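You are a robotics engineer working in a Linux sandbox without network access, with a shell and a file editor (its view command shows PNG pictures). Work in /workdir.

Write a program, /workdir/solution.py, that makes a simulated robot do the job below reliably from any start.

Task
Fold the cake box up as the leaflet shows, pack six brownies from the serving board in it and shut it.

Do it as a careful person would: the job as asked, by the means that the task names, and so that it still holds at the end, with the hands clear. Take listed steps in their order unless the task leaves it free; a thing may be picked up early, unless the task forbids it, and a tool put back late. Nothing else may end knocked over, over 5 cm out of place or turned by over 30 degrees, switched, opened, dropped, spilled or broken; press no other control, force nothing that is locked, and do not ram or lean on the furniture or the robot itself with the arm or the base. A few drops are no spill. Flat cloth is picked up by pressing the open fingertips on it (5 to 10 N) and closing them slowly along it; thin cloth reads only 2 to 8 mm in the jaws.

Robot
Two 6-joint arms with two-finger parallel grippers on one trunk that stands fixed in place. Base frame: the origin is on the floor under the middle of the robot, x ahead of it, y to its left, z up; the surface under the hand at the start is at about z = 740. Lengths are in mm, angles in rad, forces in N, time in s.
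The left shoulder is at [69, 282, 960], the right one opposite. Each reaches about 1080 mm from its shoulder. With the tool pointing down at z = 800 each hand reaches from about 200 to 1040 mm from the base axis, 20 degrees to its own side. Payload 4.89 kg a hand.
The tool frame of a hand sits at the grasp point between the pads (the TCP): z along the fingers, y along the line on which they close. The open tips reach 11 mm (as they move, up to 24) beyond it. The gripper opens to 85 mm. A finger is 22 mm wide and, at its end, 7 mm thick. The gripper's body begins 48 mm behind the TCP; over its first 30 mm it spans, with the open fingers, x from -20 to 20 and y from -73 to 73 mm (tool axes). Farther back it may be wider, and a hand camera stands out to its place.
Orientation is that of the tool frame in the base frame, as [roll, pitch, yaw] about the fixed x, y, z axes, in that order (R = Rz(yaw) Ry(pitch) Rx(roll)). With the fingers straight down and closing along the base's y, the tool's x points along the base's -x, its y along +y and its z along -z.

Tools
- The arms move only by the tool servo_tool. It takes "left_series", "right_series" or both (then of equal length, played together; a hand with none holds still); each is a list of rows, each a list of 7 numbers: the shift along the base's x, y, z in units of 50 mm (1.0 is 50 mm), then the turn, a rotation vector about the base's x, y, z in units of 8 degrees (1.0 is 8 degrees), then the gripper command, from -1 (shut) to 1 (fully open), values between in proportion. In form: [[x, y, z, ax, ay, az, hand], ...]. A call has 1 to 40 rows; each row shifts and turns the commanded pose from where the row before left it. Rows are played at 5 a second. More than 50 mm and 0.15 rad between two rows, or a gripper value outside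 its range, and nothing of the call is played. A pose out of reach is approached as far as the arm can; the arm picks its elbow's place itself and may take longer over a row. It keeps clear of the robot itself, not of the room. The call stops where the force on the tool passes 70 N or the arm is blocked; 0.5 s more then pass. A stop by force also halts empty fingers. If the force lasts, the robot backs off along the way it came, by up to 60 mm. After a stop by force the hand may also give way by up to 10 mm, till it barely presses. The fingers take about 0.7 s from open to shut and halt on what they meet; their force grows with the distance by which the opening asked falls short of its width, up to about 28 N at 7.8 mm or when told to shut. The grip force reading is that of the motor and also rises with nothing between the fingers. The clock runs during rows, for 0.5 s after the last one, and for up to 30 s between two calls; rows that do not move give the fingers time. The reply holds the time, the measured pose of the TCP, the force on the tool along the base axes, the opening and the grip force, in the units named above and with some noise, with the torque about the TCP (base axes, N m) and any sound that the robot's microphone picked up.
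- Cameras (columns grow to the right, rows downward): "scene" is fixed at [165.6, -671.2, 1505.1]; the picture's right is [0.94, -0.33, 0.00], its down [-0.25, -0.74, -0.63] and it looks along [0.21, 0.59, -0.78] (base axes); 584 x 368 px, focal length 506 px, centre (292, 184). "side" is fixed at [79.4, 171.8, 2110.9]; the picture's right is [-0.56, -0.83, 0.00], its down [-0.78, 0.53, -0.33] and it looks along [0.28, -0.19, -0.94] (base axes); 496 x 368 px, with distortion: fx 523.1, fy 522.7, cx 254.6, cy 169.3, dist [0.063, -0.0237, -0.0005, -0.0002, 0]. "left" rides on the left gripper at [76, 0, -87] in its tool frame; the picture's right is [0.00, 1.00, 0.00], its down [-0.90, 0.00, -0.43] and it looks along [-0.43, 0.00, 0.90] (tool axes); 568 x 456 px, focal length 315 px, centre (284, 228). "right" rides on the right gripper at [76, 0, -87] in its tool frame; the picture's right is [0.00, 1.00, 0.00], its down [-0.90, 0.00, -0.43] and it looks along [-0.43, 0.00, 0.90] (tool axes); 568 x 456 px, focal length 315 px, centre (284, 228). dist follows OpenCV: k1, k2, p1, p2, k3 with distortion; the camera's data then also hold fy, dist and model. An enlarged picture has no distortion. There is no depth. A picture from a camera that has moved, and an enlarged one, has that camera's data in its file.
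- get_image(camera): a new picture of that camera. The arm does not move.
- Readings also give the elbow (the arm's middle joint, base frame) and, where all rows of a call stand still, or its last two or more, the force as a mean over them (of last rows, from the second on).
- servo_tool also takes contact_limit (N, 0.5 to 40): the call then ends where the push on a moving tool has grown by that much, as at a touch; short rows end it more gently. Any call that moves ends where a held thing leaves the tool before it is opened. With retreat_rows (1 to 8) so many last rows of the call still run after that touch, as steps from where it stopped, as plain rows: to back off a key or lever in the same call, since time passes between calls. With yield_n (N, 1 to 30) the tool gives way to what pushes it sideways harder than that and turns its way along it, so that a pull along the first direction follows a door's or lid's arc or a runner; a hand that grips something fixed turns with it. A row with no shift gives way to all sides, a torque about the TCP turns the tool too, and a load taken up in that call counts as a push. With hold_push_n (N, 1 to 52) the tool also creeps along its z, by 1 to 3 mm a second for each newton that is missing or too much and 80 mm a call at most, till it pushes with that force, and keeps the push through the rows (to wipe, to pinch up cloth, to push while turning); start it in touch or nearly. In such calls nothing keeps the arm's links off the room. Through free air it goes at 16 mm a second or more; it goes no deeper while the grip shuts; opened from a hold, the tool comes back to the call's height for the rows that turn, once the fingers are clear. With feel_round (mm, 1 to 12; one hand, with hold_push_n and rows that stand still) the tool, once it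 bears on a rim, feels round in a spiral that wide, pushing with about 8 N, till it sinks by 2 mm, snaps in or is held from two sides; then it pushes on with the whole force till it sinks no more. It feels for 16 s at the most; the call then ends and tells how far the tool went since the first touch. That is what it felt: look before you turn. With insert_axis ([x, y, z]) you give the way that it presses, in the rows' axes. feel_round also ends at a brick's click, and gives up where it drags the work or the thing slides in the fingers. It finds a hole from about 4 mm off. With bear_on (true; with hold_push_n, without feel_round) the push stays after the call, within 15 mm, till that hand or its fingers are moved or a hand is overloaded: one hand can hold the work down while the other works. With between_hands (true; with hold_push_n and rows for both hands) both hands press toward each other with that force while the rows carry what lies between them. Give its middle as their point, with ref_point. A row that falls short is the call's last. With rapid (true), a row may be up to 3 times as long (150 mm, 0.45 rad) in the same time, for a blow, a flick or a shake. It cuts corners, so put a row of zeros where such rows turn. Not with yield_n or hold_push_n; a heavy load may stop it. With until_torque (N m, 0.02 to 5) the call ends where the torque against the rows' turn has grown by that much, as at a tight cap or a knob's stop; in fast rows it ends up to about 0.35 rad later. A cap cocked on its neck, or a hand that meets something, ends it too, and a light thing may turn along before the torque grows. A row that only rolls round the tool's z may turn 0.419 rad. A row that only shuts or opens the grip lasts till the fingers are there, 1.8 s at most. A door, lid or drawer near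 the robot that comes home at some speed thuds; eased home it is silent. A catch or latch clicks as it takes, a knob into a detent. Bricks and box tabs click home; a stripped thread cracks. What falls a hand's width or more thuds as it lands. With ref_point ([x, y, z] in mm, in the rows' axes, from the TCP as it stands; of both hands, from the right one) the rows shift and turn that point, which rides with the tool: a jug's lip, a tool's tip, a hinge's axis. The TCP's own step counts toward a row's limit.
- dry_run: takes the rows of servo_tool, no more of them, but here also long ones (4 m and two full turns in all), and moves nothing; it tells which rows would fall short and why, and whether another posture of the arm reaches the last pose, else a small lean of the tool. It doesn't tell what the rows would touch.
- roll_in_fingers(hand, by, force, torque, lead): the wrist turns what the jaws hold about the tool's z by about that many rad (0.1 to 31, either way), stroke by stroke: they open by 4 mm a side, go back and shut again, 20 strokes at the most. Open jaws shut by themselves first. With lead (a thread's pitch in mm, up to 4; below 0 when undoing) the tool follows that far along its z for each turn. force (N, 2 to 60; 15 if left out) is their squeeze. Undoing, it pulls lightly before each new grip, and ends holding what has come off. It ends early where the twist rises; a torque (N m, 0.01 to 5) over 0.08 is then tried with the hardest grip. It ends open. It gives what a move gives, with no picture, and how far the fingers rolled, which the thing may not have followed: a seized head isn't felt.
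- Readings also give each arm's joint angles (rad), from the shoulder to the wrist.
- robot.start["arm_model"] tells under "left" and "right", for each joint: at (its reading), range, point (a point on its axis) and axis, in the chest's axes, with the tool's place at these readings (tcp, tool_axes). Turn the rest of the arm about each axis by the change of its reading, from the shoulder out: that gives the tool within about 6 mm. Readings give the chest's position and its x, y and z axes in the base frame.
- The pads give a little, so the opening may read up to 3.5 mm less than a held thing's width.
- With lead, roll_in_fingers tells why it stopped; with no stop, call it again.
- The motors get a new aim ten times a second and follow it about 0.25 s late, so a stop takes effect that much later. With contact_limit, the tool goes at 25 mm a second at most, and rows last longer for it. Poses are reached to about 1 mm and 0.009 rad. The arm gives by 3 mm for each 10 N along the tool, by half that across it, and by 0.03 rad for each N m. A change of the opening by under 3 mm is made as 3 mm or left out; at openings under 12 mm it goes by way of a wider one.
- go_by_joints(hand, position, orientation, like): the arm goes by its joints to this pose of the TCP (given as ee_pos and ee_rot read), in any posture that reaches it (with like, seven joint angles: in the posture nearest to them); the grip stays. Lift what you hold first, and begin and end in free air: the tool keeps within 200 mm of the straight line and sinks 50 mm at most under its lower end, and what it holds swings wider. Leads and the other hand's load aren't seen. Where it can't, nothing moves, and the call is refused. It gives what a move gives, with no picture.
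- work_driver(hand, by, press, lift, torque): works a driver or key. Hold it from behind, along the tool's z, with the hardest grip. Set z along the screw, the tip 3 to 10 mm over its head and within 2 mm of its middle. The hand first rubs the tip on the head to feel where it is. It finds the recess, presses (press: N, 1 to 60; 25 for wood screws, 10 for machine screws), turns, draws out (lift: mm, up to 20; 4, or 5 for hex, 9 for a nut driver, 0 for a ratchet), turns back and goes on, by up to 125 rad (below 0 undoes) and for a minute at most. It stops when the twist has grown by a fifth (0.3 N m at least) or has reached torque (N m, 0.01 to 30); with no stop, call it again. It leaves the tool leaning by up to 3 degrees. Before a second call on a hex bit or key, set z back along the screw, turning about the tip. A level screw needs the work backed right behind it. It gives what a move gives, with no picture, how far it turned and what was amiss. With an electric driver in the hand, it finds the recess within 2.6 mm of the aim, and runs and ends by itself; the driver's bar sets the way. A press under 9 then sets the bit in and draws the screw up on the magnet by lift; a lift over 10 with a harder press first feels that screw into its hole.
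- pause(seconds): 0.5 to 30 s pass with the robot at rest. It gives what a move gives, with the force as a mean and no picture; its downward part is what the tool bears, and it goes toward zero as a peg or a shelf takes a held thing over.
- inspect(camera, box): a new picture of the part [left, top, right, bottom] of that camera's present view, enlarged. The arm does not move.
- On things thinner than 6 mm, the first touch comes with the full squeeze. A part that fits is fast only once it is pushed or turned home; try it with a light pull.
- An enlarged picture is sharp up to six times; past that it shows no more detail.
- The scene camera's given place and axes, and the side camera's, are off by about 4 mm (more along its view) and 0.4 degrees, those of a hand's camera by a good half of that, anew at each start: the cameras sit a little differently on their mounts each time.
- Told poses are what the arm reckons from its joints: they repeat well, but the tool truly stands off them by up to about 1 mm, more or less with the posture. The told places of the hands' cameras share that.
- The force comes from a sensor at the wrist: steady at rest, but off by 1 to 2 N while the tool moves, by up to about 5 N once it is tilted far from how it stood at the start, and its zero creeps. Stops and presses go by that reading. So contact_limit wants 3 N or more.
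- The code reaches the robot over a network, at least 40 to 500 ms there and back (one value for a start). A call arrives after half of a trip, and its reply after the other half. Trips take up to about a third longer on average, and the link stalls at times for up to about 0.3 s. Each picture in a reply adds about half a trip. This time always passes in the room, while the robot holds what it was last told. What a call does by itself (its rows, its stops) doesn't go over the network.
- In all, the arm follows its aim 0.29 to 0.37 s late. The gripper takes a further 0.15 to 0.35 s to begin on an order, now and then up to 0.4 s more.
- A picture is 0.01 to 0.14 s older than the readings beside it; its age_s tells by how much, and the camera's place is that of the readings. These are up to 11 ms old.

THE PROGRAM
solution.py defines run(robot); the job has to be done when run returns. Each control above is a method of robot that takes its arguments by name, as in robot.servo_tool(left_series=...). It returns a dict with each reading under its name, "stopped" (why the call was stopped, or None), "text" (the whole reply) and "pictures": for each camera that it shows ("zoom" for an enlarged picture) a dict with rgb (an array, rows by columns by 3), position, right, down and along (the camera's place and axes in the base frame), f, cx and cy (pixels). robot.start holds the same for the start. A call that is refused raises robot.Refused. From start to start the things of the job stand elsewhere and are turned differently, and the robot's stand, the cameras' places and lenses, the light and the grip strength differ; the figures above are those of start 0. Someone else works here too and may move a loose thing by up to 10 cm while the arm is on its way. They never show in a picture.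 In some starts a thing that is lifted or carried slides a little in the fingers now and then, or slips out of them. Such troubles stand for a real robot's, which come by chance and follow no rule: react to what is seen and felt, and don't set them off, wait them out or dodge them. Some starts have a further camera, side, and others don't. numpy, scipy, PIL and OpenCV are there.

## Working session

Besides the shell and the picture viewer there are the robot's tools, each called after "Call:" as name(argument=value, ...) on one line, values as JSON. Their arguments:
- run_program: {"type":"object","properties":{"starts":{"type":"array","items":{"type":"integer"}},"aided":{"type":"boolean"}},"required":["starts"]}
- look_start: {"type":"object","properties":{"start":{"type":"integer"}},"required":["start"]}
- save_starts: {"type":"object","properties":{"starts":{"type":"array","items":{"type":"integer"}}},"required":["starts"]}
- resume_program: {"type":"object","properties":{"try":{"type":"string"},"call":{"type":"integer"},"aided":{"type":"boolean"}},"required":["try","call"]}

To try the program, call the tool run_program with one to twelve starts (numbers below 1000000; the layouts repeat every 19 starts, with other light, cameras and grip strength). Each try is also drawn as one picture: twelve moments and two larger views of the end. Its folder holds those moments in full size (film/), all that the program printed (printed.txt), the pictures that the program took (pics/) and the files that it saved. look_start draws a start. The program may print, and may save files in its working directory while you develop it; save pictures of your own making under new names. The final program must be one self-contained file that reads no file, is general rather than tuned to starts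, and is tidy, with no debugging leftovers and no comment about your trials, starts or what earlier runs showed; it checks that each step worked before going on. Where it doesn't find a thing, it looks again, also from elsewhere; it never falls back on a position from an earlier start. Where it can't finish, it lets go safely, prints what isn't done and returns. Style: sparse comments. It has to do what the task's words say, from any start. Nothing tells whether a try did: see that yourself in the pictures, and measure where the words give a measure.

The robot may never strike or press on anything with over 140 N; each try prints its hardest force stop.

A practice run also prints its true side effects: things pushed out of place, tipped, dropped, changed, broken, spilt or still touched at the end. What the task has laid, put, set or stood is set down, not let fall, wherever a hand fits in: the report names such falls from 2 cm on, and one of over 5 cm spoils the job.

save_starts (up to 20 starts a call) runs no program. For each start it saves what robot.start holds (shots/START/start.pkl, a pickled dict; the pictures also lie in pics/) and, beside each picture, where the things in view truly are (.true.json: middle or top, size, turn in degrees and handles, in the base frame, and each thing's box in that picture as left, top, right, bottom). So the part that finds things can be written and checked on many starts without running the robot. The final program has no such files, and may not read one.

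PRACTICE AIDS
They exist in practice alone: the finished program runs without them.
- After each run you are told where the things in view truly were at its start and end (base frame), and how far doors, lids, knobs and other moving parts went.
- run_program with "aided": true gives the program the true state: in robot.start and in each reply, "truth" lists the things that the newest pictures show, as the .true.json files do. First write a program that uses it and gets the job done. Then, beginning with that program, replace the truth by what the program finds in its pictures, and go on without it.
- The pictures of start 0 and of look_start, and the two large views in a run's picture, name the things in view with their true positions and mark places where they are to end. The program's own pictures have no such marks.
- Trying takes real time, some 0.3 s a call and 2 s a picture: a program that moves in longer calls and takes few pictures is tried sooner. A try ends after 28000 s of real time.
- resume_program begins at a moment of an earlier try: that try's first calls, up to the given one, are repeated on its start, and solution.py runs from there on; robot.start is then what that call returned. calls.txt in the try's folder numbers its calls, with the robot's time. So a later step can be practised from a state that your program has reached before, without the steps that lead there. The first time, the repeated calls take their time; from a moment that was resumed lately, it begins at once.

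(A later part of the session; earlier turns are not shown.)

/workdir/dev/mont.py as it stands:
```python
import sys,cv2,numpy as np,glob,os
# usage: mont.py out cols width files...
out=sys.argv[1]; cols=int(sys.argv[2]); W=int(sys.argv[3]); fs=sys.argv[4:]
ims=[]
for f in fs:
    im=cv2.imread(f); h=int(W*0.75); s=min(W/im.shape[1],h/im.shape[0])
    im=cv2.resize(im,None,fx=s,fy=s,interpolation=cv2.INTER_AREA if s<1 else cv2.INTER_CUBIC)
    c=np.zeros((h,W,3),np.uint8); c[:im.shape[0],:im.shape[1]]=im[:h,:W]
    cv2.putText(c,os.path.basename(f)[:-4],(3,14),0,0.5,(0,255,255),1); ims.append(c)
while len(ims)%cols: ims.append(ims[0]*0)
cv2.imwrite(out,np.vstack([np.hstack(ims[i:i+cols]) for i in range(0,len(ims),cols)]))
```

Call:
run_program(starts=[330,331,332,333,334,335,336,337,338,339])

```text
start 330: the program ran to its end; ended at 1022 s after 425 calls; force stops 0; side effects: none; picture: runs/183_start330/film.png
truly, at the start (base frame, mm): cake box middle [604.0, 63.0, 742.0], turned -51.0 degrees; brownie middle [644.0, -217.0, 759.0], turned -133.0 degrees; cake box inside top [606.0, 64.0, 743.0], turned -51.0 degrees; brownie middle [599.0, -274.0, 759.0], turned -129.0 degrees; brownie middle [740.0, -110.0, 759.0], turned -130.0 degrees; brownie middle [830.0, 3.0, 759.0], turned -128.0 degrees; brownie middle [785.0, -54.0, 759.0], turned -135.0 degrees; brownie middle [689.0, -161.0, 759.0], turned -126.0 degrees; leaflet middle [821.0, -295.0, 873.0], turned -137.0 degrees; cake box left side middle [540.0, 141.0, 742.0], turned to -0.0 degrees (shut 90.0, open 0.0); cake box left back ear middle [622.0, 208.0, 742.0], turned to 0.0 degrees (shut 90.0, open 0.0); cake box left front ear middle [457.0, 73.0, 742.0], turned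 to -0.0 degrees (shut 90.0, open 0.0); serving board middle [716.0, -137.0, 744.0], turned -131.0 degrees; cake box back wall middle [687.0, 130.0, 742.0], turned to -0.1 degrees (shut 90.0, open 0.0); cake box front wall middle [522.0, -4.0, 742.0], turned to -0.0 degrees (shut 90.0, open 0.0); cake box right front ear middle [585.0, -83.0, 742.0], turned to -0.0 degrees (shut 90.0, open 0.0)
truly, at the end (base frame, mm): cake box middle [567.0, -9.0, 741.0], turned -42.0 degrees; brownie middle [514.0, 1.0, 754.0], turned -132.0 degrees; brownie middle [548.0, -30.0, 754.0], turned -132.0 degrees; brownie middle [582.0, -61.0, 754.0], turned -132.0 degrees; brownie middle [554.0, 46.0, 754.0], turned -131.0 degrees; brownie middle [589.0, 15.0, 754.0], turned -131.0 degrees; brownie middle [624.0, -16.0, 754.0], turned -132.0 degrees; cake box right front ear middle [555.0, -110.0, 761.0], turned to 89.5 degrees (shut 90.0, open 0.0); cake box wall top middle [512.0, -72.0, 781.0], turned to 89.8 degrees (shut 90.0, open 0.0); cake box left back ear middle [578.0, 93.0, 761.0], turned to 89.2 degrees (shut 90.0, open 0.0); cake box front wall middle [510.0, -74.0, 761.0], turned to 89.2 degrees (shut 90.0, open 0.0); leaflet middle [821.0, -295.0, 873.0], turned -137.0 degrees; cake box inner wall middle [514.0, -69.0, 761.0], turned to 89.1 degrees (shut 90.0, open 0.0); cake box lid flap middle [517.0, -66.0, 763.0], turned to 85.3 degrees (shut 90.0, open 0.0)
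truly, parts that move: cake box left side turns from 90 (shut) to 0 (open) degrees: -0 at the start, -0 to 147.1 on the way, 89.1 at the end; cake box left back ear turns from 90 (shut) to 0 (open) degrees: 0 at the start, -29.7 to 157.7 on the way, 89.2 at the end; cake box left front ear turns from 90 (shut) to 0 (open) degrees: -0 at the start, -29.7 to 157.5 on the way, 89.5 at the end; cake box back wall turns from 90 (shut) to 0 (open) degrees: -0.1 at the start, -0.2 to 90.6 on the way, 86.8 at the end; cake box front wall turns from 90 (shut) to 0 (open) degrees: -0 at the start, -0 to 90.8 on the way, 89.2 at the end; cake box right front ear turns from 90 (shut) to 0 (open) degrees: -0 at the start, -54.7 to 159.7 on the way, 89.5 at the end; cake box right side turns from 90 (shut) to 0 (open) degrees: -0 at the start, -0 to 153.6 on the way, 89.1 at the end; cake box inner wall turns from 90 (shut) to 0 (open) degrees: 0 at the start, 0 to 107.8 on the way, 89.1 at the end
The box is folded, packed with six brownies and shut.

start 331: the program ran to its end; ended at 986 s after 415 calls; force stops 0; side effects: none; picture: runs/183_start331/film.png
truly, at the start (base frame, mm): cake box middle [618.0, 30.0, 741.0], turned 125.0 degrees; brownie middle [895.0, 16.0, 759.0], turned -133.0 degrees; cake box inside top [616.0, 29.0, 743.0], turned 125.0 degrees; brownie middle [845.0, -36.0, 759.0], turned -140.0 degrees; brownie middle [739.0, -134.0, 759.0], turned -131.0 degrees; brownie middle [639.0, -238.0, 759.0], turned -134.0 degrees; brownie middle [795.0, -88.0, 759.0], turned -135.0 degrees; brownie middle [689.0, -186.0, 759.0], turned -138.0 degrees; cake box right side middle [560.0, 113.0, 741.0], turned to 0.0 degrees (shut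 90.0, open 0.0); cake box right front ear middle [649.0, 174.0, 741.0], turned to 0.0 degrees (shut 90.0, open 0.0); cake box front wall middle [705.0, 90.0, 741.0], turned to -0.0 degrees (shut 90.0, open 0.0); cake box wall top middle [724.0, 103.0, 741.0], turned to 0.0 degrees (shut 90.0, open 0.0); cake box right back ear middle [473.0, 53.0, 741.0], turned to 0.0 degrees (shut 90.0, open 0.0); cake box inner wall middle [742.0, 116.0, 741.0], turned to 0.0 degrees (shut 90.0, open 0.0); cake box back wall middle [530.0, -31.0, 741.0], turned to -0.0 degrees (shut 90.0, open 0.0); cake box left side middle [675.0, -54.0, 741.0], turned to 0.0 degrees (shut 90.0, open 0.0)
truly, at the end (base frame, mm): cake box middle [685.0, 80.0, 741.0], turned 136.0 degrees; brownie middle [672.0, 132.0, 754.0], turned -134.0 degrees; cake box inside top [683.0, 79.0, 743.0], turned 136.0 degrees; brownie middle [703.0, 101.0, 754.0], turned -134.0 degrees; brownie middle [737.0, 69.0, 754.0], turned -134.0 degrees; brownie middle [629.0, 90.0, 754.0], turned -134.0 degrees; brownie middle [663.0, 58.0, 754.0], turned -134.0 degrees; brownie middle [696.0, 26.0, 754.0], turned -134.0 degrees
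truly, parts that move: cake box right side turns from 90 (shut) to 0 (open) degrees: 0 at the start, 0 to 148.4 on the way, 89.2 at the end; cake box right front ear turns from 90 (shut) to 0 (open) degrees: 0 at the start, -35 to 156.7 on the way, 89.5 at the end; cake box front wall turns from 90 (shut) to 0 (open) degrees: -0 at the start, -0 to 91.7 on the way, 89.2 at the end; cake box wall top turns from 90 (shut) to 0 (open) degrees: 0 at the start, 0 to 104.4 on the way, 91.3 at the end; cake box right back ear turns from 90 (shut) to 0 (open) degrees: 0 at the start, -34.9 to 155.5 on the way, 89.2 at the end; cake box inner wall turns from 90 (shut) to 0 (open) degrees: 0 at the start, -2 to 111.1 on the way, 87.7 at the end; cake box back wall turns from 90 (shut) to 0 (open) degrees: -0 at the start, -0.1 to 90.6 on the way, 86.8 at the end; cake box left side turns from 90 (shut) to 0 (open) degrees: 0 at the start, 0 to 145.9 on the way, 89.2 at the end
The box is folded, packed with six brownies and shut.

start 332: the program ran to its end; ended at 1054 s after 444 calls; force stops 0; side effects: none; picture: runs/183_start332/film.png
truly, at the start (base frame, mm): cake box middle [500.0, 1.0, 741.0], turned 141.0 degrees; brownie middle [531.0, -291.0, 759.0], turned -136.0 degrees; cake box inside top [499.0, 0.0, 743.0], turned 141.0 degrees; brownie middle [692.0, -147.0, 759.0], turned -137.0 degrees; brownie middle [583.0, -240.0, 759.0], turned -140.0 degrees; brownie middle [796.0, -47.0, 759.0], turned -135.0 degrees; brownie middle [744.0, -97.0, 759.0], turned -142.0 degrees; brownie middle [634.0, -190.0, 759.0], turned -133.0 degrees; cake box inner wall middle [596.0, 119.0, 741.0], turned to 0.0 degrees (shut 90.0, open 0.0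); cake box wall top middle [582.0, 101.0, 741.0], turned to 0.0 degrees (shut 90.0, open 0.0); cake box front wall middle [568.0, 84.0, 741.0], turned to -0.0 degrees (shut 90.0, open 0.0); cake box right front ear middle [490.0, 148.0, 741.0], turned to 0.0 degrees (shut 90.0, open 0.0); light switch rocker middle [837.0, -625.0, 1193.0], turned to 7.0 degrees (shut -7.0, open 7.0); leaflet middle [807.0, -335.0, 873.0], turned -140.0 degrees; cake box left front ear middle [646.0, 21.0, 741.0], turned to 0.0 degrees (shut 90.0, open 0.0); cake box right side middle [422.0, 65.0, 741.0], turned to 0.0 degrees (shut 90.0, open 0.0)
truly, at the end (base frame, mm): cake box middle [660.0, 94.0, 741.0], turned 134.0 degrees; brownie middle [650.0, 147.0, 754.0], turned -136.0 degrees; cake box inside top [659.0, 92.0, 743.0], turned 134.0 degrees; brownie middle [681.0, 116.0, 754.0], turned -136.0 degrees; brownie middle [713.0, 80.0, 754.0], turned -136.0 degrees; brownie middle [605.0, 105.0, 754.0], turned 134.0 degrees; brownie middle [637.0, 72.0, 754.0], turned -136.0 degrees; brownie middle [671.0, 39.0, 754.0], turned -136.0 degrees; leaflet middle [807.0, -335.0, 873.0], turned -140.0 degrees; serving board middle [665.0, -170.0, 744.0], turned -138.0 degrees
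truly, parts that move: cake box inner wall turns from 90 (shut) to 0 (open) degrees: 0 at the start, -2.2 to 109.3 on the way, 87.4 at the end; cake box wall top turns from 90 (shut) to 0 (open) degrees: 0 at the start, 0 to 98.9 on the way, 91.6 at the end; cake box front wall turns from 90 (shut) to 0 (open) degrees: -0 at the start, -0 to 91 on the way, 89.2 at the end; cake box right front ear turns from 90 (shut) to 0 (open) degrees: 0 at the start, -55.6 to 156.1 on the way, 89.5 at the end; light switch rocker turns from -7 (shut) to 7 (open) degrees: 7 at the start, 7 to 7 on the way, 7 at the end; cake box left front ear turns from 90 (shut) to 0 (open) degrees: 0 at the start, -28 to 156.9 on the way, 89.5 at the end; cake box right side turns from 90 (shut) to 0 (open) degrees: 0 at the start, 0 to 153.7 on the way, 89.1 at the end; cake box left lid wing turns from 90 (shut) to 0 (open) degrees: 0 at the start, 0 to 172 on the way, 92.8 at the end
The box is folded, packed with six brownies and shut.

start 333: the program ran to its end; ended at 33 s after 19 calls; force stops 0; side effects: none; picture: runs/183_start333/film.png
truly, at the start (base frame, mm): cake box middle [617.0, 173.0, 742.0], turned -67.0 degrees; brownie middle [739.0, 25.0, 759.0], turned 43.0 degrees; cake box inside top [619.0, 174.0, 743.0], turned -67.0 degrees; brownie middle [788.0, 77.0, 759.0], turned 47.0 degrees; brownie middle [690.0, -28.0, 759.0], turned 50.0 degrees; brownie middle [635.0, -75.0, 759.0], turned 46.0 degrees; brownie middle [536.0, -180.0, 759.0], turned 48.0 degrees; brownie middle [586.0, -127.0, 759.0], turned 41.0 degrees; leaflet middle [760.0, -198.0, 873.0], turned -136.0 degrees; cake box left back ear middle [675.0, 307.0, 742.0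], turned to 0.0 degrees (shut 90.0, open 0.0); cake box left lid wing middle [775.0, 339.0, 741.0], turned to 0.0 degrees (shut 90.0, open 0.0); cake box left side middle [578.0, 266.0, 742.0], turned to -0.0 degrees (shut 90.0, open 0.0); serving board middle [661.0, -50.0, 744.0], turned 45.0 degrees; cake box back wall middle [715.0, 214.0, 742.0], turned to -0.1 degrees (shut 90.0, open 0.0); cake box lid middle [808.0, 254.0, 741.0], turned to 0.1 degrees (shut 90.0, open 0.0); cake box lid flap middle [897.0, 291.0, 741.0], turned to 0.0 degrees (shut 90.0, open 0.0)
truly, at the end (base frame, mm): cake box middle [617.0, 173.0, 742.0], turned -67.0 degrees; brownie middle [739.0, 25.0, 759.0], turned 43.0 degrees; cake box inside top [619.0, 174.0, 743.0], turned -67.0 degrees; brownie middle [788.0, 77.0, 759.0], turned 47.0 degrees; brownie middle [690.0, -28.0, 759.0], turned 50.0 degrees; brownie middle [635.0, -75.0, 759.0], turned 46.0 degrees; brownie middle [536.0, -180.0, 759.0], turned 48.0 degrees; brownie middle [586.0, -127.0, 759.0], turned 41.0 degrees; cake box left front ear middle [479.0, 224.0, 742.0], turned to -0.0 degrees (shut 90.0, open 0.0); cake box front wall middle [519.0, 132.0, 742.0], turned to -0.0 degrees (shut 90.0, open 0.0); cake box wall top middle [498.0, 123.0, 742.0], turned to 0.0 degrees (shut 90.0, open 0.0); cake box inner wall middle [478.0, 114.0, 742.0], turned to 0.0 degrees (shut 90.0, open 0.0); leaflet middle [760.0, -198.0, 873.0], turned -136.0 degrees; cake box left side middle [578.0, 266.0, 742.0], turned to -0.0 degrees (shut 90.0, open 0.0); cake box right front ear middle [558.0, 38.0, 742.0], turned to -0.0 degrees (shut 90.0, open 0.0); cake box right side middle [657.0, 80.0, 742.0], turned to -0.0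 degrees (shut 90.0, open 0.0)
truly, parts that move: cake box left back ear turns from 90 (shut) to 0 (open) degrees: 0 at the start, 0 to 0 on the way, 0 at the end; cake box left lid wing turns from 90 (shut) to 0 (open) degrees: 0 at the start, 0 to 0 on the way, 0 at the end; cake box left side turns from 90 (shut) to 0 (open) degrees: -0 at the start, -0 to -0 on the way, -0 at the end; cake box back wall turns from 90 (shut) to 0 (open) degrees: -0.1 at the start, -0.1 to -0.1 on the way, -0.1 at the end; cake box lid turns from 90 (shut) to 0 (open) degrees: 0.1 at the start, 0.1 to 0.1 on the way, 0.1 at the end; cake box lid flap turns from 90 (shut) to 0 (open) degrees: 0 at the start, 0 to 0 on the way, 0 at the end; cake box right front ear turns from 90 (shut) to 0 (open) degrees: -0 at the start, -0 to -0 on the way, -0 at the end; cake box left front ear turns from 90 (shut) to 0 (open) degrees: -0 at the start, -0 to -0 on the way, -0 at the end
Stopped, as the blank and the brownies are not to be seen. Not done: finding the things, folding the sides, folding the ears, rolling the front wall, folding the back wall, folding the lid's wings and flap, pressing the tabs home, packing the brownies, shutting the box.

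start 334: the program ran to its end; ended at 953 s after 430 calls; force stops 0; side effects: none; picture: runs/183_start334/film.png
truly, at the start (base frame, mm): cake box middle [423.0, -108.0, 741.0], turned -147.0 degrees; brownie middle [634.0, 181.0, 759.0], turned -83.0 degrees; cake box inside top [424.0, -109.0, 743.0], turned -147.0 degrees; brownie middle [664.0, -178.0, 759.0], turned -84.0 degrees; brownie middle [648.0, -35.0, 759.0], turned -81.0 degrees; brownie middle [649.0, 37.0, 759.0], turned -85.0 degrees; brownie middle [656.0, -107.0, 759.0], turned -88.0 degrees; brownie middle [642.0, 109.0, 759.0], turned -90.0 degrees; snowman head middle [653.0, 413.0, 767.0], turned -90.0 degrees; fir tree middle [749.0, 438.0, 790.0], turned -90.0 degrees; cake box lid flap middle [590.0, -361.0, 741.0], turned to 0.0 degrees (shut 90.0, open 0.0); fence panel middle [705.0, 438.0, 766.0], turned -90.0 degrees; cake box lid middle [537.0, -281.0, 741.0], turned to 0.0 degrees (shut 90.0, open 0.0); snowman body middle [653.0, 463.0, 766.0], turned -90.0 degrees; cake box right lid wing middle [462.0, -333.0, 741.0], turned to 0.0 degrees (shut 90.0, open 0.0); cake box left lid wing middle [615.0, -232.0, 741.0], turned to 0.0 degrees (shut 90.0, open 0.0)
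truly, at the end (base frame, mm): cake box middle [457.0, -2.0, 741.0], turned -176.0 degrees; brownie middle [409.0, 23.0, 754.0], turned -85.0 degrees; cake box inside top [457.0, -4.0, 743.0], turned -176.0 degrees; brownie middle [454.0, 27.0, 754.0], turned -86.0 degrees; brownie middle [501.0, 30.0, 754.0], turned -86.0 degrees; brownie middle [413.0, -37.0, 754.0], turned -86.0 degrees; brownie middle [459.0, -33.0, 754.0], turned -86.0 degrees; brownie middle [505.0, -29.0, 754.0], turned -86.0 degrees; snowman head middle [653.0, 413.0, 767.0], turned -90.0 degrees; wafer roll middle [594.0, 485.0, 762.0], turned 0.0 degrees; snowman body middle [653.0, 463.0, 766.0], turned -90.0 degrees; cake box wall top middle [451.0, 81.0, 780.0], turned to 91.1 degrees (shut 90.0, open 0.0); candy stick middle [653.0, 511.0, 776.0], turned -90.0 degrees; cake box back wall middle [464.0, -89.0, 761.0], turned to 86.8 degrees (shut 90.0, open 0.0); cake box front wall middle [451.0, 85.0, 761.0], turned to 89.2 degrees (shut 90.0, open 0.0); cake box right back ear middle [404.0, -90.0, 761.0], turned to 89.2 degrees (shut 90.0, open 0.0)
truly, parts that move: cake box lid flap turns from 90 (shut) to 0 (open) degrees: 0 at the start, 0 to 100.1 on the way, 85.3 at the end; cake box lid turns from 90 (shut) to 0 (open) degrees: 0 at the start, -0.7 to 94 on the way, 94 at the end; cake box right lid wing turns from 90 (shut) to 0 (open) degrees: 0 at the start, 0 to 172 on the way, 92.4 at the end; cake box left lid wing turns from 90 (shut) to 0 (open) degrees: 0 at the start, 0 to 172 on the way, 92.4 at the end; cake box back wall turns from 90 (shut) to 0 (open) degrees: -0 at the start, -0.2 to 90.6 on the way, 86.8 at the end; cake box right back ear turns from 90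 (shut) to 0 (open) degrees: 0 at the start, -28.2 to 153.8 on the way, 89.2 at the end; cake box left back ear turns from 90 (shut) to 0 (open) degrees: 0 at the start, -31 to 155.5 on the way, 89.2 at the end; cake box left front ear turns from 90 (shut) to 0 (open) degrees: 0 at the start, -31 to 153.6 on the way, 89.5 at the end
The box is folded, packed with six brownies and shut.

start 335: the program ran to its end; ended at 1081 s after 473 calls; force stops 0; side effects: none; picture: runs/183_start335/film.png
truly, at the start (base frame, mm): cake box middle [529.0, -12.0, 741.0], turned 113.0 degrees; brownie middle [822.0, 1.0, 759.0], turned -129.0 degrees; cake box inside top [528.0, -12.0, 743.0], turned 113.0 degrees; brownie middle [677.0, -159.0, 759.0], turned -127.0 degrees; brownie middle [776.0, -54.0, 759.0], turned -136.0 degrees; brownie middle [730.0, -110.0, 759.0], turned -131.0 degrees; brownie middle [585.0, -270.0, 759.0], turned -130.0 degrees; brownie middle [631.0, -215.0, 759.0], turned -134.0 degrees; cake box right front ear middle [589.0, 123.0, 741.0], turned to 0.0 degrees (shut 90.0, open 0.0); cake box inner wall middle [669.0, 47.0, 741.0], turned to 0.0 degrees (shut 90.0, open 0.0); cake box wall top middle [648.0, 38.0, 741.0], turned to 0.0 degrees (shut 90.0, open 0.0); leaflet middle [798.0, -289.0, 873.0], turned -138.0 degrees; cake box front wall middle [627.0, 29.0, 741.0], turned to -0.0 degrees (shut 90.0, open 0.0); cake box right side middle [490.0, 82.0, 741.0], turned to 0.0 degrees (shut 90.0, open 0.0); cake box left front ear middle [667.0, -63.0, 741.0], turned to 0.0 degrees (shut 90.0, open 0.0); cake box left side middle [568.0, -105.0, 741.0], turned to 0.0 degrees (shut 90.0, open 0.0)
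truly, at the end (base frame, mm): cake box middle [661.0, 112.0, 741.0], turned 140.0 degrees; brownie middle [644.0, 165.0, 754.0], turned 140.0 degrees; cake box inside top [660.0, 111.0, 743.0], turned 140.0 degrees; brownie middle [680.0, 135.0, 754.0], turned -130.0 degrees; brownie middle [715.0, 106.0, 754.0], turned -130.0 degrees; brownie middle [605.0, 118.0, 754.0], turned -130.0 degrees; brownie middle [641.0, 88.0, 754.0], turned -130.0 degrees; brownie middle [676.0, 60.0, 754.0], turned -130.0 degrees; leaflet middle [798.0, -289.0, 873.0], turned -138.0 degrees
truly, parts that move: cake box right front ear turns from 90 (shut) to 0 (open) degrees: 0 at the start, -53.9 to 157.8 on the way, 89.5 at the end; cake box inner wall turns from 90 (shut) to 0 (open) degrees: 0 at the start, -2.5 to 103.7 on the way, 87.4 at the end; cake box wall top turns from 90 (shut) to 0 (open) degrees: 0 at the start, 0 to 107 on the way, 91.5 at the end; cake box front wall turns from 90 (shut) to 0 (open) degrees: -0 at the start, -0 to 91 on the way, 89.2 at the end; cake box right side turns from 90 (shut) to 0 (open) degrees: 0 at the start, 0 to 153.3 on the way, 89.1 at the end; cake box left front ear turns from 90 (shut) to 0 (open) degrees: 0 at the start, -34.9 to 156.9 on the way, 89.5 at the end; cake box left side turns from 90 (shut) to 0 (open) degrees: 0 at the start, 0 to 148.4 on the way, 89.1 at the end; cake box left back ear turns from 90 (shut) to 0 (open) degrees: 0 at the start, -34.9 to 152.2 on the way, 89.2 at the end
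The box is folded, packed with six brownies and shut.

start 336: the program ran to its end; ended at 995 s after 415 calls; force stops 0; side effects: none; picture: runs/183_start336/film.png
truly, at the start (base frame, mm): cake box middle [742.0, 198.0, 741.0], turned 135.0 degrees; brownie middle [747.0, -111.0, 759.0], turned -129.0 degrees; cake box inside top [741.0, 197.0, 743.0], turned 135.0 degrees; brownie middle [981.0, 162.0, 759.0], turned -128.0 degrees; brownie middle [838.0, 1.0, 759.0], turned -126.0 degrees; brownie middle [935.0, 107.0, 759.0], turned -135.0 degrees; brownie middle [890.0, 51.0, 759.0], turned -130.0 degrees; brownie middle [792.0, -55.0, 759.0], turned -133.0 degrees; cake box right side middle [671.0, 269.0, 741.0], turned to 0.0 degrees (shut 90.0, open 0.0); cake box right back ear middle [596.0, 194.0, 741.0], turned to 0.0 degrees (shut 90.0, open 0.0); cake box right front ear middle [747.0, 345.0, 741.0], turned to 0.0 degrees (shut 90.0, open 0.0); cake box back wall middle [667.0, 122.0, 741.0], turned to -0.0 degrees (shut 90.0, open 0.0); cake box front wall middle [817.0, 273.0, 741.0], turned to -0.0 degrees (shut 90.0, open 0.0); cake box wall top middle [834.0, 289.0, 741.0], turned to 0.0 degrees (shut 90.0, open 0.0); cake box right lid wing middle [529.0, 114.0, 741.0], turned to 0.0 degrees (shut 90.0, open 0.0); cake box left lid wing middle [659.0, -16.0, 741.0], turned to 0.0 degrees (shut 90.0, open 0.0)
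truly, at the end (base frame, mm): cake box middle [729.0, 168.0, 741.0], turned 141.0 degrees; brownie middle [713.0, 220.0, 754.0], turned -129.0 degrees; cake box inside top [728.0, 167.0, 743.0], turned 141.0 degrees; brownie middle [748.0, 192.0, 754.0], turned -129.0 degrees; brownie middle [784.0, 161.0, 754.0], turned -129.0 degrees; brownie middle [673.0, 174.0, 754.0], turned -129.0 degrees; brownie middle [708.0, 144.0, 754.0], turned -130.0 degrees; brownie middle [745.0, 116.0, 754.0], turned -129.0 degrees
truly, parts that move: cake box right side turns from 90 (shut) to 0 (open) degrees: 0 at the start, 0 to 147.2 on the way, 89.2 at the end; cake box right back ear turns from 90 (shut) to 0 (open) degrees: 0 at the start, -29.6 to 157.1 on the way, 89.2 at the end; cake box right front ear turns from 90 (shut) to 0 (open) degrees: 0 at the start, -29.7 to 154.7 on the way, 89.5 at the end; cake box back wall turns from 90 (shut) to 0 (open) degrees: -0 at the start, -0.1 to 90.6 on the way, 86.8 at the end; cake box front wall turns from 90 (shut) to 0 (open) degrees: -0 at the start, -0.1 to 91.7 on the way, 89.2 at the end; cake box wall top turns from 90 (shut) to 0 (open) degrees: 0 at the start, 0 to 98 on the way, 91.9 at the end; cake box right lid wing turns from 90 (shut) to 0 (open) degrees: 0 at the start, 0 to 172 on the way, 92.2 at the end; cake box left lid wing turns from 90 (shut) to 0 (open) degrees: 0 at the start, 0 to 172 on the way, 92.6 at the end
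The box is folded, packed with six brownies and shut.

start 337: the program ran to its end; ended at 1063 s after 415 calls; force stops 0; side effects: none; picture: runs/183_start337/film.png
truly, at the start (base frame, mm): cake box middle [582.0, -19.0, 741.0], turned 129.0 degrees; brownie middle [696.0, -143.0, 759.0], turned -135.0 degrees; cake box inside top [581.0, -20.0, 743.0], turned 129.0 degrees; brownie middle [589.0, -240.0, 759.0], turned -138.0 degrees; brownie middle [796.0, -40.0, 759.0], turned -133.0 degrees; brownie middle [640.0, -189.0, 759.0], turned -131.0 degrees; brownie middle [746.0, -92.0, 759.0], turned -140.0 degrees; brownie middle [539.0, -292.0, 759.0], turned -134.0 degrees; cake box left lid wing middle [478.0, -223.0, 741.0], turned to 0.0 degrees (shut 90.0, open 0.0); cake box left back ear middle [564.0, -163.0, 741.0], turned to 0.0 degrees (shut 90.0, open 0.0); cake box right front ear middle [602.0, 127.0, 741.0], turned to 0.0 degrees (shut 90.0, open 0.0); cake box right side middle [518.0, 60.0, 741.0], turned to 0.0 degrees (shut 90.0, open 0.0); serving board middle [669.0, -167.0, 744.0], turned -136.0 degrees; cake box front wall middle [665.0, 49.0, 741.0], turned to -0.0 degrees (shut 90.0, open 0.0); cake box lid middle [422.0, -150.0, 741.0], turned to 0.0 degrees (shut 90.0, open 0.0); cake box wall top middle [682.0, 63.0, 741.0], turned to 0.0 degrees (shut 90.0, open 0.0)
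truly, at the end (base frame, mm): cake box middle [656.0, 95.0, 741.0], turned 136.0 degrees; brownie middle [643.0, 148.0, 754.0], turned -134.0 degrees; cake box inside top [655.0, 94.0, 743.0], turned 136.0 degrees; brownie middle [676.0, 115.0, 754.0], turned -134.0 degrees; brownie middle [710.0, 83.0, 754.0], turned -134.0 degrees; brownie middle [600.0, 104.0, 754.0], turned -134.0 degrees; brownie middle [634.0, 73.0, 754.0], turned -134.0 degrees; brownie middle [666.0, 41.0, 754.0], turned -134.0 degrees; serving board middle [669.0, -168.0, 744.0], turned -137.0 degrees
truly, parts that move: cake box left lid wing turns from 90 (shut) to 0 (open) degrees: 0 at the start, 0 to 172 on the way, 93.2 at the end; cake box left back ear turns from 90 (shut) to 0 (open) degrees: 0 at the start, -26.2 to 155.9 on the way, 89.2 at the end; cake box right front ear turns from 90 (shut) to 0 (open) degrees: 0 at the start, -48.2 to 157.7 on the way, 89.5 at the end; cake box right side turns from 90 (shut) to 0 (open) degrees: 0 at the start, 0 to 151.6 on the way, 89.2 at the end; cake box front wall turns from 90 (shut) to 0 (open) degrees: -0 at the start, -0 to 91 on the way, 89.2 at the end; cake box lid turns from 90 (shut) to 0 (open) degrees: 0 at the start, -0.6 to 93.9 on the way, 93.9 at the end; cake box wall top turns from 90 (shut) to 0 (open) degrees: 0 at the start, 0 to 101.5 on the way, 92.1 at the end; cake box lid flap turns from 90 (shut) to 0 (open) degrees: 0 at the start, 0 to 104.4 on the way, 85.4 at the end
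The box is folded, packed with six brownies and shut.

start 338: the program ran to its end; ended at 1110 s after 415 calls; force stops 0; side effects: none; picture: runs/183_start338/film.png
truly, at the start (base frame, mm): cake box middle [693.0, 57.0, 742.0], turned 135.0 degrees; brownie middle [793.0, -106.0, 759.0], turned -131.0 degrees; cake box inside top [692.0, 56.0, 743.0], turned 135.0 degrees; brownie middle [695.0, -212.0, 759.0], turned -134.0 degrees; brownie middle [650.0, -267.0, 759.0], turned -130.0 degrees; brownie middle [741.0, -156.0, 759.0], turned -127.0 degrees; brownie middle [884.0, 6.0, 759.0], turned -129.0 degrees; brownie middle [839.0, -50.0, 759.0], turned -136.0 degrees; cake box right front ear middle [699.0, 204.0, 742.0], turned to -0.0 degrees (shut 90.0, open 0.0); cake box right side middle [622.0, 129.0, 742.0], turned to -0.0 degrees (shut 90.0, open 0.0); cake box front wall middle [769.0, 131.0, 742.0], turned to -0.0 degrees (shut 90.0, open 0.0); cake box wall top middle [785.0, 147.0, 742.0], turned to 0.0 degrees (shut 90.0, open 0.0); cake box inner wall middle [801.0, 163.0, 742.0], turned to 0.0 degrees (shut 90.0, open 0.0); cake box right back ear middle [547.0, 55.0, 742.0], turned to 0.0 degrees (shut 90.0, open 0.0); cake box back wall middle [617.0, -18.0, 742.0], turned to -0.1 degrees (shut 90.0, open 0.0); cake box left front ear middle [840.0, 60.0, 742.0], turned to -0.0 degrees (shut 90.0, open 0.0)
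truly, at the end (base frame, mm): cake box middle [683.0, 71.0, 741.0], turned 141.0 degrees; brownie middle [666.0, 124.0, 754.0], turned -129.0 degrees; cake box inside top [682.0, 70.0, 743.0], turned 141.0 degrees; brownie middle [701.0, 94.0, 754.0], turned -129.0 degrees; brownie middle [738.0, 66.0, 754.0], turned -129.0 degrees; brownie middle [627.0, 76.0, 754.0], turned -129.0 degrees; brownie middle [663.0, 47.0, 754.0], turned -129.0 degrees; brownie middle [699.0, 18.0, 754.0], turned -129.0 degrees
truly, parts that move: cake box right front ear turns from 90 (shut) to 0 (open) degrees: -0 at the start, -36.2 to 154.8 on the way, 89.5 at the end; cake box right side turns from 90 (shut) to 0 (open) degrees: -0 at the start, -0 to 148.7 on the way, 89.7 at the end; cake box front wall turns from 90 (shut) to 0 (open) degrees: -0 at the start, -0 to 91.3 on the way, 89.3 at the end; cake box wall top turns from 90 (shut) to 0 (open) degrees: 0 at the start, 0 to 106.9 on the way, 94.8 at the end; cake box inner wall turns from 90 (shut) to 0 (open) degrees: 0 at the start, -2 to 102.2 on the way, 84.2 at the end; cake box right back ear turns from 90 (shut) to 0 (open) degrees: 0 at the start, -36.1 to 155.6 on the way, 89.2 at the end; cake box back wall turns from 90 (shut) to 0 (open) degrees: -0.1 at the start, -0.1 to 90.6 on the way, 86.8 at the end; cake box left front ear turns from 90 (shut) to 0 (open) degrees: -0 at the start, -29.8 to 155.4 on the way, 89.5 at the end
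The box is folded, packed with six brownies and shut.

start 339: the program ran to its end; ended at 1031 s after 436 calls; force stops 0; side effects: none; picture: runs/183_start339/film.png
truly, at the start (base frame, mm): cake box middle [670.0, 213.0, 742.0], turned -47.0 degrees; brownie middle [837.0, 91.0, 759.0], turned -138.0 degrees; cake box inside top [671.0, 214.0, 743.0], turned -47.0 degrees; brownie middle [639.0, -117.0, 759.0], turned -132.0 degrees; brownie middle [885.0, 145.0, 759.0], turned -131.0 degrees; brownie middle [687.0, -64.0, 759.0], turned -136.0 degrees; brownie middle [735.0, -10.0, 759.0], turned -129.0 degrees; brownie middle [789.0, 38.0, 759.0], turned -133.0 degrees; leaflet middle [885.0, -139.0, 873.0], turned -143.0 degrees; cake box left front ear middle [523.0, 213.0, 742.0], turned to -0.0 degrees (shut 90.0, open 0.0); cake box left side middle [601.0, 287.0, 742.0], turned to -0.0 degrees (shut 90.0, open 0.0); cake box front wall middle [593.0, 140.0, 742.0], turned to -0.0 degrees (shut 90.0, open 0.0); cake box wall top middle [576.0, 125.0, 742.0], turned to 0.0 degrees (shut 90.0, open 0.0); serving board middle [763.0, 12.0, 744.0], turned -134.0 degrees; cake box left back ear middle [678.0, 359.0, 742.0], turned to 0.0 degrees (shut 90.0, open 0.0); cake box inner wall middle [560.0, 109.0, 742.0], turned to 0.0 degrees (shut 90.0, open 0.0)
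truly, at the end (base frame, mm): cake box middle [600.0, 126.0, 741.0], turned -46.0 degrees; brownie middle [547.0, 139.0, 754.0], turned -136.0 degrees; cake box inside top [601.0, 127.0, 743.0], turned -46.0 degrees; brownie middle [579.0, 106.0, 754.0], turned -136.0 degrees; brownie middle [611.0, 74.0, 754.0], turned -136.0 degrees; brownie middle [591.0, 182.0, 754.0], turned -136.0 degrees; brownie middle [623.0, 148.0, 754.0], turned -136.0 degrees; brownie middle [654.0, 116.0, 754.0], turned 134.0 degrees; cake box left back ear middle [618.0, 227.0, 761.0], turned to 89.2 degrees (shut 90.0, open 0.0); cake box left lid wing middle [550.0, 184.0, 765.0], turned to 92.7 degrees (shut 90.0, open 0.0); cake box left side middle [543.0, 185.0, 761.0], turned to 89.1 degrees (shut 90.0, open 0.0)
truly, parts that move: cake box left front ear turns from 90 (shut) to 0 (open) degrees: -0 at the start, -32.1 to 154.2 on the way, 89.5 at the end; cake box left side turns from 90 (shut) to 0 (open) degrees: -0 at the start, -0 to 147.7 on the way, 89.1 at the end; cake box front wall turns from 90 (shut) to 0 (open) degrees: -0 at the start, -0 to 91 on the way, 89.2 at the end; cake box wall top turns from 90 (shut) to 0 (open) degrees: 0 at the start, 0 to 102.3 on the way, 91 at the end; cake box left back ear turns from 90 (shut) to 0 (open) degrees: 0 at the start, -32.1 to 154.6 on the way, 89.2 at the end; cake box inner wall turns from 90 (shut) to 0 (open) degrees: 0 at the start, -0.4 to 106.7 on the way, 87.9 at the end; cake box right front ear turns from 90 (shut) to 0 (open) degrees: -0 at the start, -53 to 159.4 on the way, 89.5 at the end; cake box back wall turns from 90 (shut) to 0 (open) degrees: -0.1 at the start, -0.3 to 90.6 on the way, 86.8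 at the end
The box is folded, packed with six brownies and shut.
```

```bash
cd /workdir && ls runs/183_start333/pics/*.png | xargs -n1 basename | tr '\n' ' '; python dev/mont.py /tmp/m.png 3 520 $(ls runs/183_start333/pics/*.png | grep -v '/000_'); sed -n 338,566p solution.py
```

```text
000_left.png 000_right.png 000_scene.png 000_side.png 004_scene.png 005_left.png 006_right.png 010_scene.png 011_left.png 012_right.png 016_scene.png 017_left.png 018_right.png 

class View:
    """A picture and its camera; `error` shifts and turns the camera in its own axes.

    `wood_hues` are the table's hues in that camera's earlier pictures.
    """

    def __init__(self, picture, error=np.zeros(6), wood_hues=()):
        self.picture = picture
        self.place(error)
        self.rgb = np.asarray(picture["rgb"], np.float32) + 2
        smooth = np.log(cv2.GaussianBlur(self.rgb, (0, 0), 1.0))
        self.hue, self.light = smooth[..., 2] - smooth[..., 0], smooth[..., 1]
        self.green = self.light - (smooth[..., 0] + smooth[..., 2]) / 2
        lit = self.light > np.percentile(self.light, 80) - 0.6
        # The table is the warmest of the colours that fill much of the picture.
        hues = self.hue[lit]
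        hue = np.percentile(hues, 4)
        for _ in range(4):
            hue = np.percentile(hues[(hues > hue - 0.1) & (hues < hue + 0.2)], 40)
        self.wood_hues = [*wood_hues, hue + 0.015]
        self.wood_hue = sorted(self.wood_hues)[len(self.wood_hues) // 4]
        wood = lit & (np.abs(self.hue - self.wood_hue) < 0.08)
        self.wood_light, self.wood_green = np.median(self.light[wood]), np.median(self.green[wood])
        # A brownie's top is reddish brown.
        self.cake = np.float32((self.light < self.wood_light - 0.15) & (self.hue < self.wood_hue + 0.33)
                               & (self.green < self.wood_green - 0.065))
        self.dark = np.maximum(self.cake, self.light < self.wood_light - 1.45)

    def place(self, error):
        told = np.transpose([self.picture[key] for key in ("right", "down", "along")])
        self.origin = self.picture["position"] + told @ error[:3]
        self.axes = told @ rotation(error[3:])

    def pixels(self, points):
        local = (points - self.origin) @ self.axes
        return (self.picture["f"] * local[..., :2] / np.maximum(local[..., 2:], 1)
                + [self.picture["cx"] - 0.5, self.picture["cy"] - 0.5])

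    def points(self, pixels, z):
        """Where the pixels' rays meet the level z."""
        flat = (pixels - np.array([self.picture["cx"] - 0.5, self.picture["cy"] - 0.5])) / self.picture["f"]
        rays = flat @ self.axes[:, :2].T + self.axes[:, 2]
        return self.origin + rays * ((z - self.origin[2]) / rays[..., 2])[..., None]

    def sample(self, image, points):
        pixels = self.pixels(points).astype(np.float32)
        return cv2.remap(image, pixels[..., 0], pixels[..., 1], cv2.INTER_LINEAR, borderValue=[np.nan] * 4)

    def card_map(self):
        """1 on card, whose hue lies between the wood's and white, 0 elsewhere, NaN on cake and in shade."""
        card = np.interp(self.hue - self.wood_hue, [0, 0.26, 0.33, 0.41], [0, 1, 1, 0])
        return np.float32(np.where((self.light > self.wood_light - 0.7) & (self.cake == 0), card, np.nan))


def outline(*corners, z=CARD, sides=(1, -1)):
    """Points and outward normals along a line that has the card on its left, and its mirror image."""
    rows = []
    for a, b in zip(np.array(corners, float), np.array(corners[1:], float)):
        along, length = unit(b - a), np.linalg.norm(b - a)
        for t in np.arange(2 + (length - 4) % 4 / 2, length - 1.9, 4):
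            x, y = a + along * t
            rows += [(s * x, y, z, s * along[1], -along[0], 0) for s in sides]
    return np.array(rows)


def side_outline(s):
    return outline((84.7, -133.5), (109, -133.5), (119.5, -113.5), (119.5, -83), (121, -83), (121, 83),
                   (119.5, 83), (119.5, 108), (109, 128), (84.7, 128), sides=[s])


def wing_outline(s):
    return outline((85, 133.1), (93, 139.6), (101, 149.6), (108.5, 163.6), (108.5, 270), (77, 282), sides=[s])


FRONT = outline((0, -169.5), (28, -169.5), (31, -172.5), (59, -172.5), (62, -169.5), (76.5, -169.5),
                (79.5, -132.3))
FRONT_WALL = outline((83.5, -125.5), (83.5, -96))
SLOTS = np.r_[outline((27, -77.3), (63.5, -77.3)), outline((63.5, -81.7), (27, -81.7))]
BACK_WALL = outline((83, 96), (83, 125.6))
FLAP = outline((72, 288.8), (61, 319), (0, 319))
LID = np.r_[wing_outline(1), wing_outline(-1), FLAP]
BLANK = np.r_[FRONT, side_outline(1), side_outline(-1), LID]
FRONT_RIM = outline((0, -88), (80.9, -88), z=41.5)
RIM = np.r_[FRONT_RIM, outline((80.9, -88), (80.9, 80), z=41.5)]


def search(views, edges, frame, radius, turns):
    """The frame, within `radius` of the given one, in which level edges match the pictures best."""
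    cell, middle = 4.0, edges[:, :3].mean(0)
    arm = int(np.linalg.norm(edges[:, :3] - middle, axis=1).max() / cell) + 5
    half = int(radius / cell) + arm
    centre = frame.to_base(middle)
    xs, ys = np.mgrid[-half:half + 1, -half:half + 1]
    grid = centre + cell * np.dstack([xs, ys, np.zeros_like(xs)])
    maps = np.array([view.sample(view.card_map(), grid) for view in views]) - 0.5
    card = (np.nansum(maps, 0) / np.maximum(np.isfinite(maps).sum(0), 1)).astype(np.float32)
    best = (-1, frame)
    for turn in turns:
        axes = frame.shifted(0, 0, turn).axes
        kernel = np.zeros((2 * arm + 1,) * 2, np.float32)
        for out in (-11, -5, 5, 11):
            cells = np.rint((edges[:, :3] + out * edges[:, 3:] - middle) @ axes.T / cell).astype(int) + arm
            np.add.at(kernel, (cells[:, 0], cells[:, 1]), -np.sign(out) / (2 * len(edges)))
        score = cv2.filter2D(card, -1, kernel)[arm:-arm, arm:-arm]
        if score.max() > best[0]:
            found = grid[arm:-arm, arm:-arm][np.unravel_index(score.argmax(), score.shape)] - axes @ middle
            best = (score.max(), Frame(*found[:2], frame.heading + turn, frame.side))
    return best


def find_edges(view, frame, edges, reach):
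    """Which edge points show a step from card to wood within `reach`, and at which pixels."""
    offsets = np.arange(-reach - 2, reach + 2.1, 0.5)
    points, normals = frame.to_base(edges[:, :3]), edges[:, 3:] @ frame.axes.T
    lines = points[:, None] + normals[:, None] * offsets[:, None]
    rgb = np.mean([view.sample(view.rgb, lines + t * np.cross(UP, normals)[:, None])
                   for t in (-1.5, -0.5, 0.5, 1.5)], 0)
    red = rgb[..., 0]
    pale = (rgb[..., 2] * np.exp(-view.wood_hue) - red) / 0.33
    inside = sum(pale[:, k:k - 8] for k in range(4)) / 4
    outside = sum(pale[:, k + 5:pale.shape[1] + k - 3] for k in range(4)) / 4
    level = red[:, 1:-7]
    plausible = ((inside > 0.55 * level) & (inside < 1.6 * level) & (outside < 0.5 * level)
                 & (red[:, 7:-1] > 0.25 * level) & (level > 0.55 * np.exp(view.wood_light)))
    step = np.nan_to_num(inside - outside)
    peak = np.where(plausible, step, 0).argmax(1).clip(1, step.shape[1] - 2)
    rows = np.arange(len(edges))
    before, top, after = (step[rows, peak + k] for k in (-1, 0, 1))
    found = plausible[rows, peak] & (top > 0.45 * level[rows, peak]) & (top >= np.maximum(before, after))
    at = offsets[peak + 4] + 0.25 * (after - before) / np.maximum(2 * top - before - after, 1e-3)
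    beyond = points[:, None] + normals[:, None] * np.add.outer(at, [6, 9, 12])[..., None]
    found &= np.nansum(view.sample(view.cake, beyond), 1) < 1.5
    return found, view.pixels(points + normals * at[:, None])[found]


def fit(views, frame, edges, calibrate=False):
    """Refine a frame on the edges in the views of one camera, with that camera's error if asked.

    Returns the frame, the error and which edge points were seen in their place.
    """
    error = np.zeros(6 if calibrate else 0)
    spread = np.array([100, 100, 100, 3, 3, 8, 0.005, 0.005, 0.005])[:3 + len(error)]

    def misfit(values, matches, slack):
        moved, gaps = frame.shifted(*values[:3]), []
        for view, (found, pixels) in zip(views, matches):
            if calibrate:
                view.place(values[3:])
            seen = moved.from_base(view.points(pixels, TABLE + edges[found, 2]))
            gaps.extend(((seen - edges[found, :3]) * edges[found, 3:]).sum(1))
        return np.r_[slack * np.arctan(np.divide(gaps, slack)), 2 * values / spread]

    for reach in (14, 10, 6, 3):
        matches = [find_edges(view, frame, edges, reach) for view in views]
        values = least_squares(misfit, np.r_[0, 0, 0, error], args=(matches, reach / 2), x_scale="jac").x
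        misfit(values, matches, 1)
        frame, error = frame.shifted(*values[:3]), values[3:]
    return frame, error, np.any([find_edges(view, frame, edges, 2)[0] for view in views], 0)


def firmness(edges, seen):
    """How many of the seen edge points' worth fix a frame in its worst direction."""
    points, normals = edges[seen, :3] - edges[:, :3].mean(0), edges[seen, 3:]
    rows = np.c_[normals[:, :2], np.cross(points, normals)[:, 2] / 60]
    return np.linalg.eigvalsh(rows.T @ rows)[0]


def lid_behind(view, frame):
    """The tray looks alike from all sides: its back is the side beyond which there is more card."""
    def card_beyond(turned):
        behind = turned.patch(np.arange(-60, 61, 10), np.arange(100, 141, 10), 41)
        return max(0, np.nansum(view.sample(view.card_map(), behind) - 0.5))

    return max((frame.shifted(0, 0, turn) for turn in (0, 90, -90, 180)), key=card_beyond)


class Brownie(Frame):
    """A brownie on some level. If it stands on a side, it is thin along its x."""

    def __init__(self, x, y, heading, level, stands=False):
        super().__init__(x, y, heading)
        self.level, self.stands = level, stands
        self.size = np.roll([BROWNIE, BROWNIE, BROWNIE_HEIGHT], 1 if stands else 0)

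    def corners(self):
        """The centres of its rounded corners."""
        middle = UP * (self.level + self.size[2] / 2)
        return self.to_base(middle + np.array(list(product((-1, 1), repeat=3))) * (self.size / 2 - 3))

    def share_seen(self, view):
        """How much of its top's middle looks like cake in a view."""
        xs, ys = (np.linspace(7 - half, half - 7, 9) for half in self.size[:2] / 2)
        return view.sample(view.cake, self.patch(xs, ys, self.level + self.size[2])).mean()


def find_brownies(view, floor=lambda point: BOARD_HEIGHT):
    """The brownies in a view, fitted to their outlines; `floor` gives the level under a point."""
    mask = view.dark.astype(np.uint8)
    for operation in (cv2.MORPH_CLOSE, cv2.MORPH_OPEN):
        mask = cv2.morphologyEx(mask, operation, np.ones((3, 3)))
    count, labels = cv2.connectedComponents(mask)
    with_top = np.flatnonzero(np.bincount(labels[view.cake > 0], minlength=count) > 30)
    cut_off = np.r_[0, labels[0], labels[-1], labels[:, 0], labels[:, -1]]
    directions, found = polar(1, np.arange(0, 360, 10)), []
    for label in np.setdiff1d(with_top, cut_off):
        pixels = np.argwhere(labels == label)[:, ::-1].astype(float)
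        middle = view.points(pixels.mean(0), TABLE + 20)
        scale = (middle - view.origin) @ view.axes[:, 2] / view.picture["f"]
        if not (scale > 0 and 0.4 < len(pixels) * (scale / BROWNIE) ** 2 < 3):
            continue
        z, extent = floor(middle), (pixels @ directions).max(0)

        def misfit(values, stands):
            corners = view.pixels(Brownie(*values[:3], z, stands).corners())
            return np.r_[(extent - (corners @ directions).max(0)) * scale - values[3], 2 * (values[3] - 2)]

        fits = [(least_squares(misfit, [*middle[:2], turn, 2], loss="soft_l1", args=[stands]), stands)
                for stands, turns in ((False, (0, 30, 60)), (True, (0, 45, 90, 135))) for turn in turns]
        best, stands = min(fits, key=lambda each: each[0].cost)
        if best.fun.std() < 0.8 + scale / 2 and abs(best.x[3] - 2) < 1.5 + scale:
            found.append(Brownie(*best.x[:3], z, stands))
    return found


# ---------------------------------------------------------------- the job
```

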